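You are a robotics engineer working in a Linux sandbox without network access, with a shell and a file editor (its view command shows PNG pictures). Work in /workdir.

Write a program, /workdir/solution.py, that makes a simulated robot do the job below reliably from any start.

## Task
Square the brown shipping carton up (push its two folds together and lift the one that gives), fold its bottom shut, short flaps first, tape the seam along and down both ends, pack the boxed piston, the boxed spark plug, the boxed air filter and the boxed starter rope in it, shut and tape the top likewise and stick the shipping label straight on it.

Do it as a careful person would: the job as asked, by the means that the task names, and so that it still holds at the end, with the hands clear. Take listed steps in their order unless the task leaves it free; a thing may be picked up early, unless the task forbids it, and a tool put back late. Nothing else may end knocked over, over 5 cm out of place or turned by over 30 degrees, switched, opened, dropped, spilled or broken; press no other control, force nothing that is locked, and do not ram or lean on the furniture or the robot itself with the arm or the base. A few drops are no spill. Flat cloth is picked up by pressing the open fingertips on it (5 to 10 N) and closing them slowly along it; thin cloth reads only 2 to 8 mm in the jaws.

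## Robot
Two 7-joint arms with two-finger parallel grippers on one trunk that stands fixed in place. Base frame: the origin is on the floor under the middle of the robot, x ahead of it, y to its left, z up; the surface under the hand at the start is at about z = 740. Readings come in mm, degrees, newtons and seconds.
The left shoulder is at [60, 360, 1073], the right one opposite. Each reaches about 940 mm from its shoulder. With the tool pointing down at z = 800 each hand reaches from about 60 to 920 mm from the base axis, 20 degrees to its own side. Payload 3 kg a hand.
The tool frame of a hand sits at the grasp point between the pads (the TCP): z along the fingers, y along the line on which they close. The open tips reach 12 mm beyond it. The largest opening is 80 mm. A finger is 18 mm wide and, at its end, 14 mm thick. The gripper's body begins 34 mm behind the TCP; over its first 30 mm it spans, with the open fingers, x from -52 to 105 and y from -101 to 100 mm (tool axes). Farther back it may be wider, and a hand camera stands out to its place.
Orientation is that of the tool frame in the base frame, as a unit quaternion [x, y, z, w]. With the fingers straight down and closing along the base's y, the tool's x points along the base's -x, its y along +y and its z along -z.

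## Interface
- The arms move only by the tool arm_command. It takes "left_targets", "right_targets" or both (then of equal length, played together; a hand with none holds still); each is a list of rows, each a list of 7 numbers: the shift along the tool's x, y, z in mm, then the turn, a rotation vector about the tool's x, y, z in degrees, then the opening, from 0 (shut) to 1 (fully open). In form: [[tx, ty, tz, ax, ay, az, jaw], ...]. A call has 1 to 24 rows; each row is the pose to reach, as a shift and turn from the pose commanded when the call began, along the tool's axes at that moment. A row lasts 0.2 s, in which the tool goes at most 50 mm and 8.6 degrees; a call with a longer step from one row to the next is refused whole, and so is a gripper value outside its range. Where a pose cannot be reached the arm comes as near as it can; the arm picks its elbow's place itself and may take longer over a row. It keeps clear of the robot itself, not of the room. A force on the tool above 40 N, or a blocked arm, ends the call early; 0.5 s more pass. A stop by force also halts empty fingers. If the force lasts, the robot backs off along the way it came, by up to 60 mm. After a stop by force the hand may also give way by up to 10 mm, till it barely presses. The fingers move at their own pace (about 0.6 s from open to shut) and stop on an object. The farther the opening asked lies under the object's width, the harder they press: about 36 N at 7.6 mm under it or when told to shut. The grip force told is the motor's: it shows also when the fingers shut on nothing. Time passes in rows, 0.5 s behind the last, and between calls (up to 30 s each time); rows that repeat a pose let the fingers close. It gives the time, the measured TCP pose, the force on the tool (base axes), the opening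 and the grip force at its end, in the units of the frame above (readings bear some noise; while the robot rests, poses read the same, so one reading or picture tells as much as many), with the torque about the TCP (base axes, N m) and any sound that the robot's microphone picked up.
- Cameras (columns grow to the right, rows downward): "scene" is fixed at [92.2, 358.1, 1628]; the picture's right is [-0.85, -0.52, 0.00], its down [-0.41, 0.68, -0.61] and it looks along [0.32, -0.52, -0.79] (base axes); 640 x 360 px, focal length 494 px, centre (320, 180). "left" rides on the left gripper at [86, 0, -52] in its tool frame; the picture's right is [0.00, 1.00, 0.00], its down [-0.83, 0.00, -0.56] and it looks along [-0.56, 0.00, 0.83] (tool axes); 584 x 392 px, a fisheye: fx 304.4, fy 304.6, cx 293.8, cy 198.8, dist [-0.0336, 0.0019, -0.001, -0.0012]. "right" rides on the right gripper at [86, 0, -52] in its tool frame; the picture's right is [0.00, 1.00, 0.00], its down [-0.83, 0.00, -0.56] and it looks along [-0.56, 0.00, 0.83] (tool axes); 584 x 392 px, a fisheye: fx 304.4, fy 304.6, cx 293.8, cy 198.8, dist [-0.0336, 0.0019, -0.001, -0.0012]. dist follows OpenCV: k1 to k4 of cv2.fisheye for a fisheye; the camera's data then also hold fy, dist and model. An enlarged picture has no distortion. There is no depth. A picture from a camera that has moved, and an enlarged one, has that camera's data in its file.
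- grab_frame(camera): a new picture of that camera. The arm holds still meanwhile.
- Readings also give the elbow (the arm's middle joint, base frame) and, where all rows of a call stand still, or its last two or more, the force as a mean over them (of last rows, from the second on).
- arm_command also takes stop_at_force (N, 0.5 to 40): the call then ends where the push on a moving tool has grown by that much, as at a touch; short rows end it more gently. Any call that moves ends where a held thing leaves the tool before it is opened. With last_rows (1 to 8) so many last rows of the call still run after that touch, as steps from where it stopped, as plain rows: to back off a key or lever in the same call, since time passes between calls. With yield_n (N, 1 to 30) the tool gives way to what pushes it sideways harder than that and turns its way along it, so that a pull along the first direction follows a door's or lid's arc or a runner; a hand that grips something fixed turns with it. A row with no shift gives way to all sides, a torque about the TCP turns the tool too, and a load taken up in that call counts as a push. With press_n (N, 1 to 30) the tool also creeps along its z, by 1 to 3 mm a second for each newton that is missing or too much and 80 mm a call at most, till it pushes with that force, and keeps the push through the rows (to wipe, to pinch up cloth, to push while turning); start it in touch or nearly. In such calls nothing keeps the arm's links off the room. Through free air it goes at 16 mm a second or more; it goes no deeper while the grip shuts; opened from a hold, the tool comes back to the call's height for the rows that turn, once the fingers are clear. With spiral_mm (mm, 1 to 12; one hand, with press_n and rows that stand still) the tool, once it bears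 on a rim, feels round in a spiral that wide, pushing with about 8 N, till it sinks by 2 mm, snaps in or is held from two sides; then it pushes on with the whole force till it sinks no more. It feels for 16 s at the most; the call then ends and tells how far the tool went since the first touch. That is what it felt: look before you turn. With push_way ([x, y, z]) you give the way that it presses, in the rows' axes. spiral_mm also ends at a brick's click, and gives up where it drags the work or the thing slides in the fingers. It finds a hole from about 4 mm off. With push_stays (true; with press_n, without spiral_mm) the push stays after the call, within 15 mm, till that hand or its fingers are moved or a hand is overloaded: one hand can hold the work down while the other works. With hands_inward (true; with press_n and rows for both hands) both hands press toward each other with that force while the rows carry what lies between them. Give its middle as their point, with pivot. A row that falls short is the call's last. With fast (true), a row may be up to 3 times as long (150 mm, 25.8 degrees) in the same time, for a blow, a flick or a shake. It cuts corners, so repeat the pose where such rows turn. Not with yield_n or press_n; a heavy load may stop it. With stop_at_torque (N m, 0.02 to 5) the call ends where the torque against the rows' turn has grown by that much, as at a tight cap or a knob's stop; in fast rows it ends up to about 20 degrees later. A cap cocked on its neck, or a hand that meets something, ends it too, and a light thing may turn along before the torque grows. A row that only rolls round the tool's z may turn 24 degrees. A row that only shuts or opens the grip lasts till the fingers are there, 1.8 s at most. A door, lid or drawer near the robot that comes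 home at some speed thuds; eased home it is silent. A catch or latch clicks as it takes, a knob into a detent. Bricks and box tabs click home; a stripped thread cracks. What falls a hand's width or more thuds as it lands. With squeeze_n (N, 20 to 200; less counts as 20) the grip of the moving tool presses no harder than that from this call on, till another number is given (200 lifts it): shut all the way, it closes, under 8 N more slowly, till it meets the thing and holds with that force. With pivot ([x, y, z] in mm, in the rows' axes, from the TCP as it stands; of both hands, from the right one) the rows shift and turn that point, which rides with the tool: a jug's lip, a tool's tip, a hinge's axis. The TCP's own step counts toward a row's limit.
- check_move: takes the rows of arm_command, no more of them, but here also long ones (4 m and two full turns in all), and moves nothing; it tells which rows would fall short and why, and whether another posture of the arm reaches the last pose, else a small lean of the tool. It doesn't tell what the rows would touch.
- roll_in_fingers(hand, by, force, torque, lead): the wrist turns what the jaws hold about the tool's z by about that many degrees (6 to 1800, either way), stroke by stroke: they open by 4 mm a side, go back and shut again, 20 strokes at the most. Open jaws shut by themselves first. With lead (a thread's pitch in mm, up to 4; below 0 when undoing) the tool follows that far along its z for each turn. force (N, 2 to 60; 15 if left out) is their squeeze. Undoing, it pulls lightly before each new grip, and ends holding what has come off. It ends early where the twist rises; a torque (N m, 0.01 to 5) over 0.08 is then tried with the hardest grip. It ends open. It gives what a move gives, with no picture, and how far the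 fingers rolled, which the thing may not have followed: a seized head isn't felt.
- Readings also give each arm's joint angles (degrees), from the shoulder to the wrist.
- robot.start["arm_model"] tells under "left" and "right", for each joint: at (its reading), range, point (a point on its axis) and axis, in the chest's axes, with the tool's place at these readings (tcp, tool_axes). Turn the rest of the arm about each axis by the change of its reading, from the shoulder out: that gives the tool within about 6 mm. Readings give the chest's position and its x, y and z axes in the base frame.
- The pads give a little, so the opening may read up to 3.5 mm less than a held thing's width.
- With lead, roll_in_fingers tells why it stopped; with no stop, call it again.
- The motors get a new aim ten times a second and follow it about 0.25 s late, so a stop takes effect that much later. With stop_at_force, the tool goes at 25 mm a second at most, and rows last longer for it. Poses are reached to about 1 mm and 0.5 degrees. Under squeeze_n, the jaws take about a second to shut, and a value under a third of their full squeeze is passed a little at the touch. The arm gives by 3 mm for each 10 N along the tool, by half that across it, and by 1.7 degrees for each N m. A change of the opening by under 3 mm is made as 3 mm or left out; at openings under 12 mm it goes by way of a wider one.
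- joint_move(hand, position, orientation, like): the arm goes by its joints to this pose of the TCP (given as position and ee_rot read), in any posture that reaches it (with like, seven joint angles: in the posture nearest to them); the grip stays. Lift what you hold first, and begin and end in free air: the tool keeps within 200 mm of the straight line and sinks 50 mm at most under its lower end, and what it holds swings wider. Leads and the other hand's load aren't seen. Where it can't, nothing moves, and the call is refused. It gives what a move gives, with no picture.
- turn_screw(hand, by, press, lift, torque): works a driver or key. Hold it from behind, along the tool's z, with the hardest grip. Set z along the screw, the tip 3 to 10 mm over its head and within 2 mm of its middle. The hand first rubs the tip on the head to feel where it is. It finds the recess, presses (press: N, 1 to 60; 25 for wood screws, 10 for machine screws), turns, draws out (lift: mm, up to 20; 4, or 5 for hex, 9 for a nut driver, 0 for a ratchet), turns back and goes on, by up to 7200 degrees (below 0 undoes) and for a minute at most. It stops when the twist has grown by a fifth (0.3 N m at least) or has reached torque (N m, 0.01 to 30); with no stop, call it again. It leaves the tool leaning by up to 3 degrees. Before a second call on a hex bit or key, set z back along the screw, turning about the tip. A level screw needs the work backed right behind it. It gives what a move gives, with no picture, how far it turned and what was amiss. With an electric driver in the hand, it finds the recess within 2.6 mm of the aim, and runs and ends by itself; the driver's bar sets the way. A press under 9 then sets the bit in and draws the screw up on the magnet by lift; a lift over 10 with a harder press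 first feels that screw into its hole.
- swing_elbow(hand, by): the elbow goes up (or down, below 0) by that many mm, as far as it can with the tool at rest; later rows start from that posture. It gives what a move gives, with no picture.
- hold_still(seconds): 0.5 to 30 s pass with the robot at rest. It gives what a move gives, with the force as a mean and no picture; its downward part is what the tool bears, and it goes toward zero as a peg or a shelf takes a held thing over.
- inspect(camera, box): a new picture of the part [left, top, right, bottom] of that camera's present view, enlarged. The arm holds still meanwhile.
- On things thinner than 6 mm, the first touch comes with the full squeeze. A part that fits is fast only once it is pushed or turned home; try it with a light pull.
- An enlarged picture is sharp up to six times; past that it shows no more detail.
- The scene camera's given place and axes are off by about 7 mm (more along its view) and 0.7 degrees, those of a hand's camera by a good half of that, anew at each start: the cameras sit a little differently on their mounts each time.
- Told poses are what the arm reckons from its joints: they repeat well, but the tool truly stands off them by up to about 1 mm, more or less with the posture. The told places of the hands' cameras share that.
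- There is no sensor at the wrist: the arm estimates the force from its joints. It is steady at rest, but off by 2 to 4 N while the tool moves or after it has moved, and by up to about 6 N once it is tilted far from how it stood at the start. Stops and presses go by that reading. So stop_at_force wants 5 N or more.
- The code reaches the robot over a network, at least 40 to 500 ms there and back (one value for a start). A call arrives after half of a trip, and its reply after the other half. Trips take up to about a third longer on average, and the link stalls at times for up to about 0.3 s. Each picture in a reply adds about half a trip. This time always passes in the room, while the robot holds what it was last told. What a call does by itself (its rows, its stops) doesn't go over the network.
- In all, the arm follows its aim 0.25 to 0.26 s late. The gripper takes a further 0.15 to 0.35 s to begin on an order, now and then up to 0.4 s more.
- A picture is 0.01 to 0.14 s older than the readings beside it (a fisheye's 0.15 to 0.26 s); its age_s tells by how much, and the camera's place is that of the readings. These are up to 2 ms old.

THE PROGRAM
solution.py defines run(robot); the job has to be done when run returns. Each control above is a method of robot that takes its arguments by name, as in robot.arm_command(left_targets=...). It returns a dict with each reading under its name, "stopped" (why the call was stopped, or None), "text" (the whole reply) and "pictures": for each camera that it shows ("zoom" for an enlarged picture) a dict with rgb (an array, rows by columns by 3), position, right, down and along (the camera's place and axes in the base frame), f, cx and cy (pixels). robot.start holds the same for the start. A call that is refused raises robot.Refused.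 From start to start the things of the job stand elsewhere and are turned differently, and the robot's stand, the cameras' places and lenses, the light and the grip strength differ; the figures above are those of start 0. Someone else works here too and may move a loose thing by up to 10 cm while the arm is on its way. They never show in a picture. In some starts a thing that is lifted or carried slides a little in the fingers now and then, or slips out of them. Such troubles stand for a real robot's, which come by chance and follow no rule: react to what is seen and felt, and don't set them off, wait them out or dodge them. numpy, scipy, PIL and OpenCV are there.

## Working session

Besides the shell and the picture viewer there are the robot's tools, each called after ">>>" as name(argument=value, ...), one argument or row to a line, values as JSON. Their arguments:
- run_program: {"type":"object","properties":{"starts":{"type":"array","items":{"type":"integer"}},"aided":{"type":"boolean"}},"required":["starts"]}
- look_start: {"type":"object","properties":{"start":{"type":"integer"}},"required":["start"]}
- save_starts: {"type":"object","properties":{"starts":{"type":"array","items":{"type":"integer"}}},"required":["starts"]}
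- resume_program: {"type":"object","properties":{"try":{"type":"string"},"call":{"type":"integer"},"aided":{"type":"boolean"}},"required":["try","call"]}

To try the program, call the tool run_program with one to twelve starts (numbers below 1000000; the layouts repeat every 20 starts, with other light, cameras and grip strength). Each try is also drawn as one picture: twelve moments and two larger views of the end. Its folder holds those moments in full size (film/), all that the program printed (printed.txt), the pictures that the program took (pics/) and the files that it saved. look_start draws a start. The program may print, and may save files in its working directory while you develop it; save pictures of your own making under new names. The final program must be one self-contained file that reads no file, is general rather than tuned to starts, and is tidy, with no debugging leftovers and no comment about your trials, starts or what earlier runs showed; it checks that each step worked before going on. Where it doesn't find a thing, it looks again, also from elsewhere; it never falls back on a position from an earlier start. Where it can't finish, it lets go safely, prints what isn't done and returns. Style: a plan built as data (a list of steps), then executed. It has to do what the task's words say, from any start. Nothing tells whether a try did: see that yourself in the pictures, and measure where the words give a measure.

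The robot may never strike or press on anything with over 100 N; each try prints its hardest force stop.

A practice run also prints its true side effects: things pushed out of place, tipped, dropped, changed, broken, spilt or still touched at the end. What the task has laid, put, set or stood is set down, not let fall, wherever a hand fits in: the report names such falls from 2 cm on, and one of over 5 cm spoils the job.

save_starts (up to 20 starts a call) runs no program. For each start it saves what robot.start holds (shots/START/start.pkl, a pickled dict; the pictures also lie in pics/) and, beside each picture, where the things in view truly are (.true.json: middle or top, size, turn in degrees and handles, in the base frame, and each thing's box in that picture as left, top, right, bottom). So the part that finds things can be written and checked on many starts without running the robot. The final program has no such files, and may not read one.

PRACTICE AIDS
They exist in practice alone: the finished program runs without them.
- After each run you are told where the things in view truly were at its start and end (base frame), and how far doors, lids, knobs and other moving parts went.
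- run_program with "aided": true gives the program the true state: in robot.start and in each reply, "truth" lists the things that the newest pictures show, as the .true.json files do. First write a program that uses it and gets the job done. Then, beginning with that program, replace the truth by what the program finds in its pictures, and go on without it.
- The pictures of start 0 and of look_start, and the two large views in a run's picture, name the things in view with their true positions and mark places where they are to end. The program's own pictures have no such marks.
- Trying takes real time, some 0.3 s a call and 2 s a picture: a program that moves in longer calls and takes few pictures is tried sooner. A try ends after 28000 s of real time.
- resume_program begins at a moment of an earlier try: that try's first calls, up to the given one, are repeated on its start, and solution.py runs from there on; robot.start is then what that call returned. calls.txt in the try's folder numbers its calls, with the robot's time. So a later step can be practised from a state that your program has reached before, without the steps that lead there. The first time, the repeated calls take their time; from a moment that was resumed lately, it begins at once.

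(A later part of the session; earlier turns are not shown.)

View /workdir/tmp/a.png

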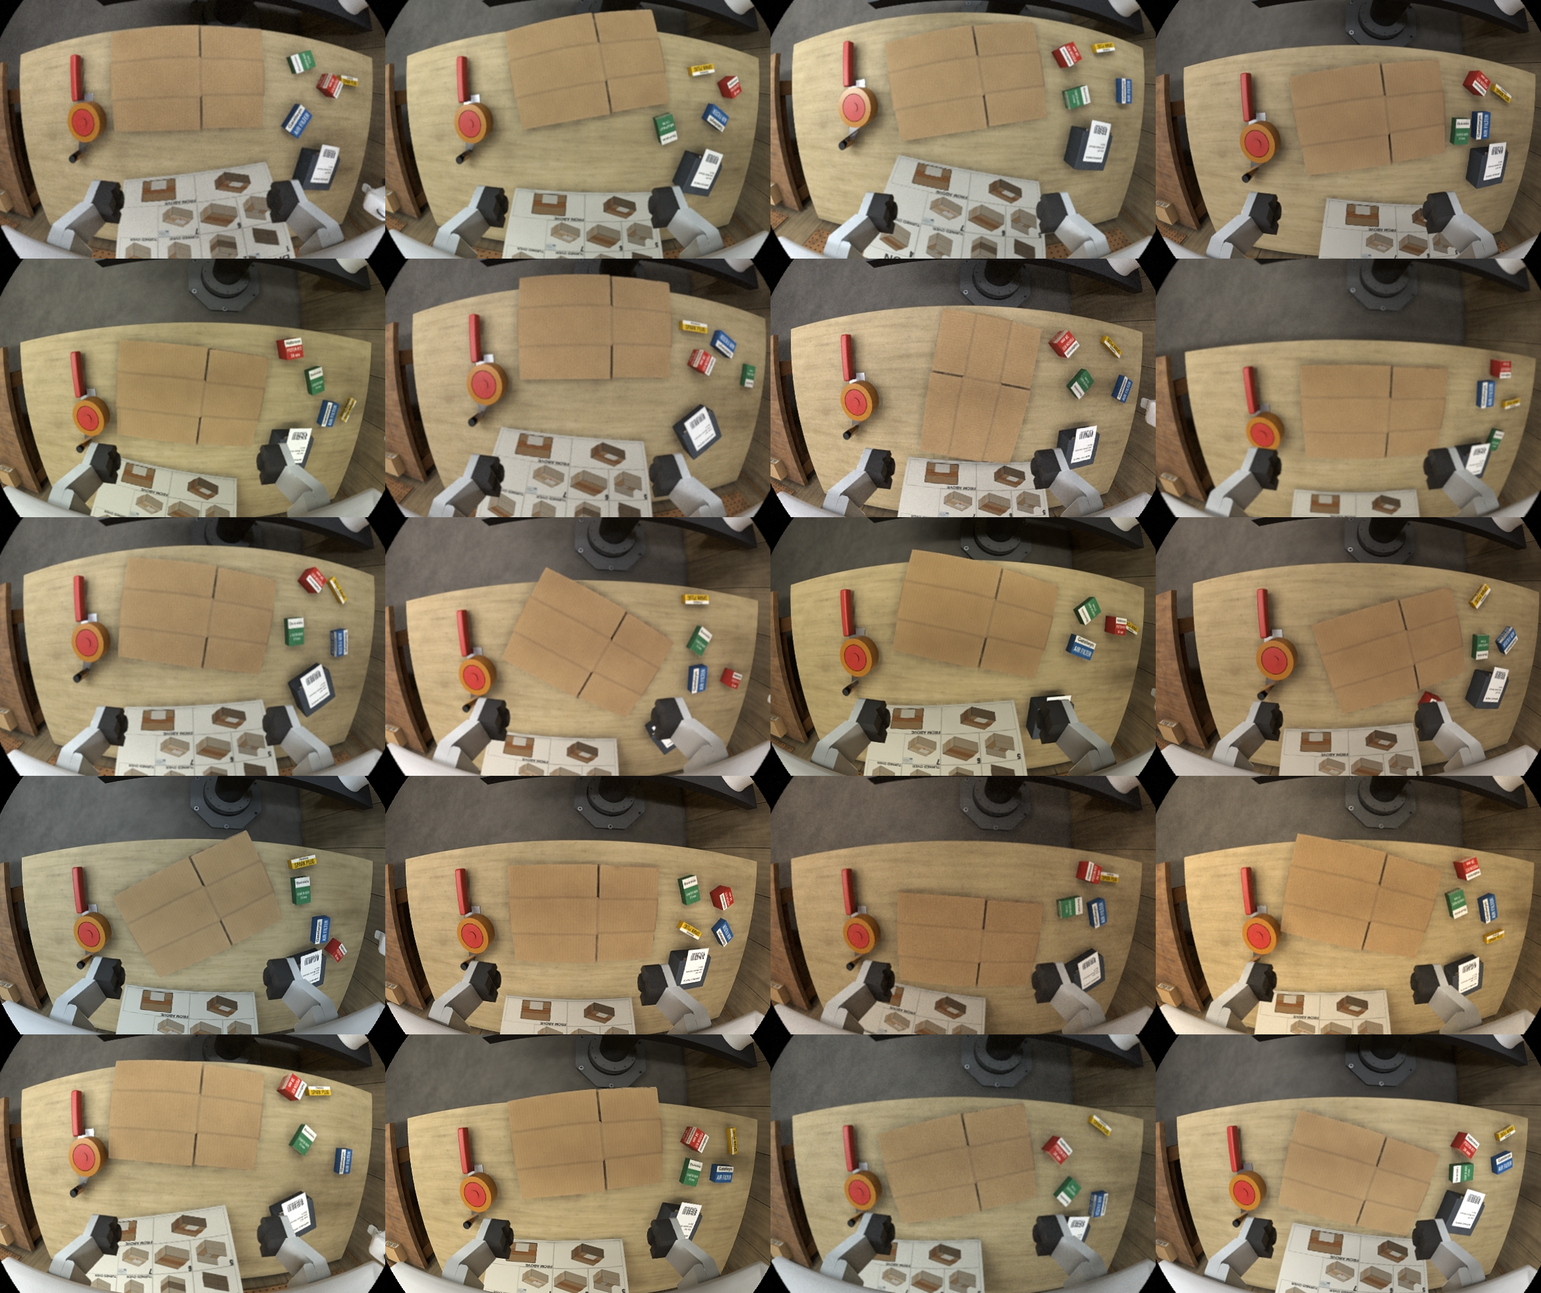

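```bash
cd /workdir && cat src/core.py
```

```text
"""Erects a shipping carton, packs it, tapes it shut and labels it. Lengths in mm, angles in degrees."""
from collections import namedtuple

import cv2
import numpy as np
from scipy.ndimage import map_coordinates
from scipy.optimize import least_squares
from scipy.spatial.distance import cdist
from scipy.spatial.transform import Rotation

# ---------------------------------------------------------------- geometry

X, Y, Z = np.eye(3)
SIDES = ('left', 'right')
TABLE = 740.0
TIP, TIP_X, TIP_Y = 12.4, 8.7, 13.5     # a fingertip's reach past the TCP, half width and thickness


class Trouble(Exception):
    """Something did not go as planned."""


def vec(*values):
    return np.array(values, float)


def unit(v):
    return v / np.linalg.norm(v)


def sin(angle):
    return np.sin(np.radians(angle))


def cos(angle):
    return np.cos(np.radians(angle))


def heading(yaw):
    return vec(cos(yaw), sin(yaw), 0)


def yaw_of(v):
    return np.degrees(np.arctan2(v[1], v[0]))


def wrap(angle, period=360):
    return (angle + period / 2) % period - period / 2


def level(p, z):
    return vec(p[0], p[1], z)


def turn(axis, angle):
    return Rotation.from_rotvec(unit(axis) * np.radians(angle)).as_matrix()


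def tool_axes(along, camera):
    """Orientation with the fingers along one direction and the camera's side toward another."""
    z = unit(along)
    x = unit(camera - z * (camera @ z))
    return np.column_stack([x, np.cross(z, x), z])


class Pose(namedtuple('Pose', 'p R jaw')):
    """Place, orientation and opening of a hand."""

    def by(self, shift):
        return self._replace(p=self.p + shift)

    def at(self, z):
        return self._replace(p=level(self.p, z))

    def opened(self, jaw):
        return self._replace(jaw=jaw)

    def gap(self, other):
        return np.linalg.norm(other.p - self.p), np.degrees(Rotation.from_matrix(self.R.T @ other.R).magnitude())

    def toward(self, other, steps):
        twist = Rotation.from_matrix(self.R.T @ other.R).as_rotvec()
        return [Pose(self.p + k * (other.p - self.p), self.R @ Rotation.from_rotvec(k * twist).as_matrix(), other.jaw)
                for k in np.arange(1, steps + 1) / steps]


class Thing(namedtuple('Thing', 'c yaw size')):
    """An upright box: its middle, the heading of its length, and its size."""

    @property
    def axes(self):
        return turn(Z, self.yaw)

    def part(self, offset, size):
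        return Thing(self.c + self.axes @ offset, self.yaw, size)

    def outline(self):
        k = np.linspace(-.5, .5, 9)
        rim = np.array([(a, b, .5) for a in k for b in k if .5 in (abs(a), abs(b))])
        return self.c + rim * self.size @ self.axes.T

    def clearance(self, points):
        """The least level distance to those points that are higher than the box's bottom."""
        local = (points - self.c) @ self.axes
        return np.min((abs(local[:, :2]) - self.size[:2] / 2).max(1), initial=99, where=local[:, 2] > -self.size[2] / 2)

    def distance(self, points):
        """The least distance to the points, below 0 if one lies inside."""
        beyond = abs((points - self.c) @ self.axes) - self.size / 2
        return np.min(np.linalg.norm(np.maximum(beyond, 0), axis=1) + np.minimum(beyond.max(1), 0))


def grid(*spans):
    return np.stack(np.meshgrid(*[np.linspace(*span) for span in spans]), -1).reshape(-1, len(spans))


def hand_points(pose):
    """Points on the parts of a hand that come near things: fingers, body, the block and the camera."""
    fingers = [grid((-TIP_X, TIP_X, 2), (k * pose.jaw / 2, k * (pose.jaw / 2 + TIP_Y), 2), (-30, TIP, 4)) for k in (-1, 1)]
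    parts = [grid((-20, 20, 3), (-100, 100, 21), (-100, -35, 3)), grid((-52, -28, 2), (-16, 16, 3), (-82, -46, 2)),
             grid((78, 100, 2), (-13, 13, 2), (-48, -48, 1)), grid((115, 115, 1), (-13, 13, 2), (-90, -64, 2))]
    return pose.p + np.vstack(fingers + parts) @ pose.R.T


def steps_between(a, b, mm, degrees):
    length, angle = a.gap(b)
    return int(np.ceil(max(1, length / mm, angle / degrees)))


def on_wall(point, normal, back, tilt, jaw):
    """Both fingertips set edge-on against a wall, the hand coming from `back` and leaning off the wall by tilt."""
    R = tool_axes(-back * cos(tilt) - normal * sin(tilt), normal * cos(tilt) - back * sin(tilt))
    return Pose(point - R @ vec(TIP_X * np.clip((tilt - 90) / 5, -1, 1), 0, TIP), R, jaw)


# ---------------------------------------------------------------- arms

HAND_RODS = [(vec(0, 0, -245), vec(0, 0, -125), 50, 3), (vec(0, -72, -68), vec(0, 72, -68), 34, 4), (vec(-40, 0, -64), vec(96, 0, -64), 24, 3)]


class Arm:
    """Kinematics of one arm for many postures at once; foretells how it follows a path."""

    def __init__(self, start, side):
        model, chest = start['arm_model'][side], vec(*start['chest position'])
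        self.at = vec(*model['at'])
        self.low, self.high = np.array(model['range'], float).T
        self.points = np.array(model['point']) + chest
        self.axes = np.array([unit(vec(*axis)) for axis in model['axis']])
        self.tcp, self.R = vec(*model['tcp']) + chest, np.array(model['tool_axes']).T
        self.forearm = (self.points[4] - self.points[3]) @ self.axes[4]
        self.load = []                  # rods (from, to, radius, balls) of what the hand carries, in its frame

    def forward(self, Q):
        R, shift, points, axes = np.tile(np.eye(3), (len(Q), 1, 1)), 0, [], []
        for i in range(7):
            points.append(R @ self.points[i] + shift)
            axes.append(R @ self.axes[i])
            R = R @ Rotation.from_rotvec(np.radians(Q[:, i:i + 1] - self.at[i]) * self.axes[i]).as_matrix()
            shift = points[-1] - R @ self.points[i]
        return R @ self.tcp + shift, R @ self.R, np.stack(points, 1), np.stack(axes, 1)

    def step(self, Q, pose, damping=1e-5):
        p, R, points, axes = self.forward(Q)
        error = np.c_[(pose.p - p) / 1000, Rotation.from_matrix(pose.R @ R.transpose(0, 2, 1)).as_rotvec()]
        J = np.concatenate([np.cross(axes, p[:, None] - points) / 1000, axes], 2)
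        change = np.degrees(J @ np.linalg.solve(J.transpose(0, 2, 1) @ J + damping * np.eye(6), error[..., None]))[..., 0]
        size = abs(change).max(1)
        return Q + change * np.minimum(1, 25 / (size + 1e-9))[:, None], size

    def balls(self, Q):
        """The links and the load as balls: (posture, ball, [x, y, z, radius])."""
        p, R, points, axes = self.forward(Q)
        rods = [(points[:, 1], points[:, 2], 68, 5), (points[:, 3] - 40 * axes[:, 3], points[:, 3] + 40 * axes[:, 3], 60, 2),
                (points[:, 4] - self.forearm * axes[:, 4], points[:, 4], 60, 7),
                (points[:, 4] - 45 * axes[:, 5], points[:, 4] + 45 * axes[:, 5], 55, 2)]
        rods += [(p + R @ a, p + R @ b, radius, n) for a, b, radius, n in HAND_RODS + self.load]
        return np.stack([np.c_[a + k * (b - a), np.full(len(Q), radius)] for a, b, radius, n in rods for k in np.linspace(0, 1, n)], 1)

    def comfort(self, Q, other):
        """Margin to joint ends, wrist singularity, table, side wall, mast and the other arm's balls."""
        balls = self.balls(Q)
        centres, radii = balls[..., :3], balls[0, :, 3]
        elbow, wrist = centres[:, 5:7].mean(1), centres[:, 14:16]
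        margins = [np.minimum(Q - self.low, self.high - Q).min(1), Q[:, 5] - 3, (elbow[:, 2] - 1020) / 4,
                   (480 - elbow[:, 1]) / 3, (wrist[..., 2].min(1) - 820) / 2,
                   (np.hypot(centres[..., 0], centres[..., 1]) - radii - 60).min(1) / 3]
        if other is not None:
            apart = cdist(centres.reshape(-1, 3), other[:, :3]).reshape(len(Q), len(radii), -1) - radii[:, None] - other[:, 3]
            margins.append(apart.min((1, 2)) / 2)
        return np.min(margins, 0)

    def follow(self, Q, path, others):
        """Postures at the path's poses, with the least and the mean comfort on the way."""
        trace, margins = [Q], [self.comfort(Q, others[0])]
        for a, b, before, after in zip(path, path[1:], others, others[1:]):
            n = steps_between(a, b, 25, 6)
            for k, pose in enumerate(a.toward(b, n), 1):
                Q, size = self.step(Q, pose)
                Q, rest = self.step(Q, pose)
                other = None if before is None or after is None else before + (after - before) * k / n
                margins.append(np.min([self.comfort(Q, other), 45 - 1.2 * size, 40 - 10 * rest], 0))
            trace.append(Q)
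        return np.stack(trace, 1), np.min(margins, 0), np.mean(margins, 0)

    def best_posture(self, path, now, others):
        Q = np.random.default_rng(0).uniform([-70, -20, -70, 70, -130, 10, -190], [70, 50, 70, 160, 130, 150, 100], (120, 7))
        for i in range(30):
            Q, size = self.step(Q, path[0], 1e-2 if i < 15 else 1e-5)
            Q = np.clip(Q, self.low, self.high)
        Q = Q[size < .1]
        if not len(Q):
            return None, -99
        traces, least, mean = self.follow(Q, path, others)
        best = np.argmax(np.minimum(least, 22) + .05 * mean - .015 * abs(Q[:, 2]) - .015 * abs(Q - now).max(1))
        return traces[best], least[best]


class Hands:
    """Moves the hands along poses given in the base frame."""

    def __init__(self, robot):
        self.robot, self.reply, self.heard = robot, robot.start, []
        self.arms = {side: Arm(robot.start, side) for side in SIDES}
        self.aim = {side: self.pose(side) for side in SIDES}

    def pose(self, side):
        R = Rotation.from_quat(self.reply[side + '_ee_rot']).as_matrix()
        return Pose(vec(*self.reply[side + '_position']), R, self.reply[side + '_gripper_width'])

    def force(self, side):
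        return vec(*self.reply[side + '_wrist_force'])

    def wrench(self, side):
        return np.array([self.reply[side + '_wrist_force'], self.reply[side + '_torque']])

    def joints(self, side):
        return vec(*self.reply[side + '_joint angles'])

    def adopt(self, side):
        self.aim[side] = self.pose(side).opened(self.aim[side].jaw)

    def trim(self, *sides):
        """In free air: takes up the small drift between where the hands were sent and where they are."""
        for side in sides:
            self.aim[side] = self.aim[side]._replace(p=self.pose(side).p)

    def move(self, speed=45, spin=8, touch=None, loose=False, **paths):
        """Plays the hands' paths together, at most `speed` mm and `spin` degrees a row.

        With `touch` (N) the move ends at a contact and tells so. With `loose` it goes on where
        something leaves the fingers. Any other stop is Trouble.
        """
        sides = list(paths)
        rows, last = [], [self.aim[side] for side in sides]
        for poses in zip(*paths.values()):
            n = max(steps_between(a, b, speed, spin) for a, b in zip(last, poses))
            rows += zip(*(a.toward(b, n) for a, b in zip(last, poses)))
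            last = poses
        while rows:
            starts = [self.aim[side] for side in sides]
            n = next((i for i, row in enumerate(rows[:24]) if any(a.gap(b)[1] > 150 for a, b in zip(starts, row))), 24)
            call, rows = rows[:n], rows[n:]
            args = {'stop_at_force': touch} if touch else {}
            for side, start, poses in zip(sides, starts, zip(*call)):
                args[side + '_targets'] = [np.r_[start.R.T @ (q.p - start.p), Rotation.from_matrix(start.R.T @ q.R).as_rotvec(degrees=True),
                                                 np.clip(q.jaw / 80, 0, 1)].tolist() for q in poses]
                self.aim[side] = poses[-1]
            self.reply = self.robot.arm_command(**args)
            self.heard += [line for line in self.reply['text'].splitlines() if 'heard' in line]
            why = self.reply['stopped'] or ('out of reach' if 'out of reach' in self.reply['text'] else None)
            if why:
                for side in sides:
                    self.adopt(side)
                if touch and 'as much as was asked' in why:
                    return True
                if not (loose and 'left the tool' in why):
                    raise Trouble(why)
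                rest = [call[-1]] + rows
                return self.move(speed, spin, touch, loose, **dict(zip(sides, zip(*rest))))
        return False

    def go(self, side, *path, **options):
        return self.move(**{side: path}, **options)

    def both(self, *pairs, **options):
        return self.move(**dict(zip(SIDES, zip(*pairs))), **options)

    def shift(self, side, by, **options):
        return self.go(side, self.aim[side].by(by), **options)

    def set_jaw(self, side, jaw, rows=4):
        self.go(side, *[self.aim[side].opened(jaw)] * rows, loose=True)

    def ready(self, side, path, partner=None):
        """Brings a raised hand to the path's first pose, in a posture from which the arm can follow the rest.

        `partner` gives the other arm's postures along the path, if that moves too. Returns this arm's.
        """
        other = SIDES[side == 'left']
        arm, now = self.arms[side], self.joints(side)
        standing = self.arms[other].balls(self.joints(other)[None])[0]
        others = [standing] * len(path) if partner is None else list(self.arms[other].balls(partner))
        traces, least, _ = arm.follow(now[None], [self.aim[side], *path], [standing, *others])
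        trace, direct = traces[0, 1:], least[0]
        if direct < 14:
            better, margin = arm.best_posture(path, now, others)
            if max(direct, margin) < 0:
                raise Trouble(f'the {side} arm has no posture for this')
            if margin > direct + 3:
                trace = better
                self.reply = self.robot.joint_move(hand=side, position=path[0].p.tolist(), like=trace[0].tolist(),
                                                   orientation=Rotation.from_matrix(path[0].R).as_quat().tolist())
                self.aim[side] = path[0].opened(self.aim[side].jaw)
                if self.reply['stopped']:
                    self.adopt(side)
                    raise Trouble(self.reply['stopped'])
        if abs(self.aim[side].jaw - path[0].jaw) > 1 or max(self.aim[side].gap(path[0])) > 2:
            self.go(side, path[0])
        return trace
```

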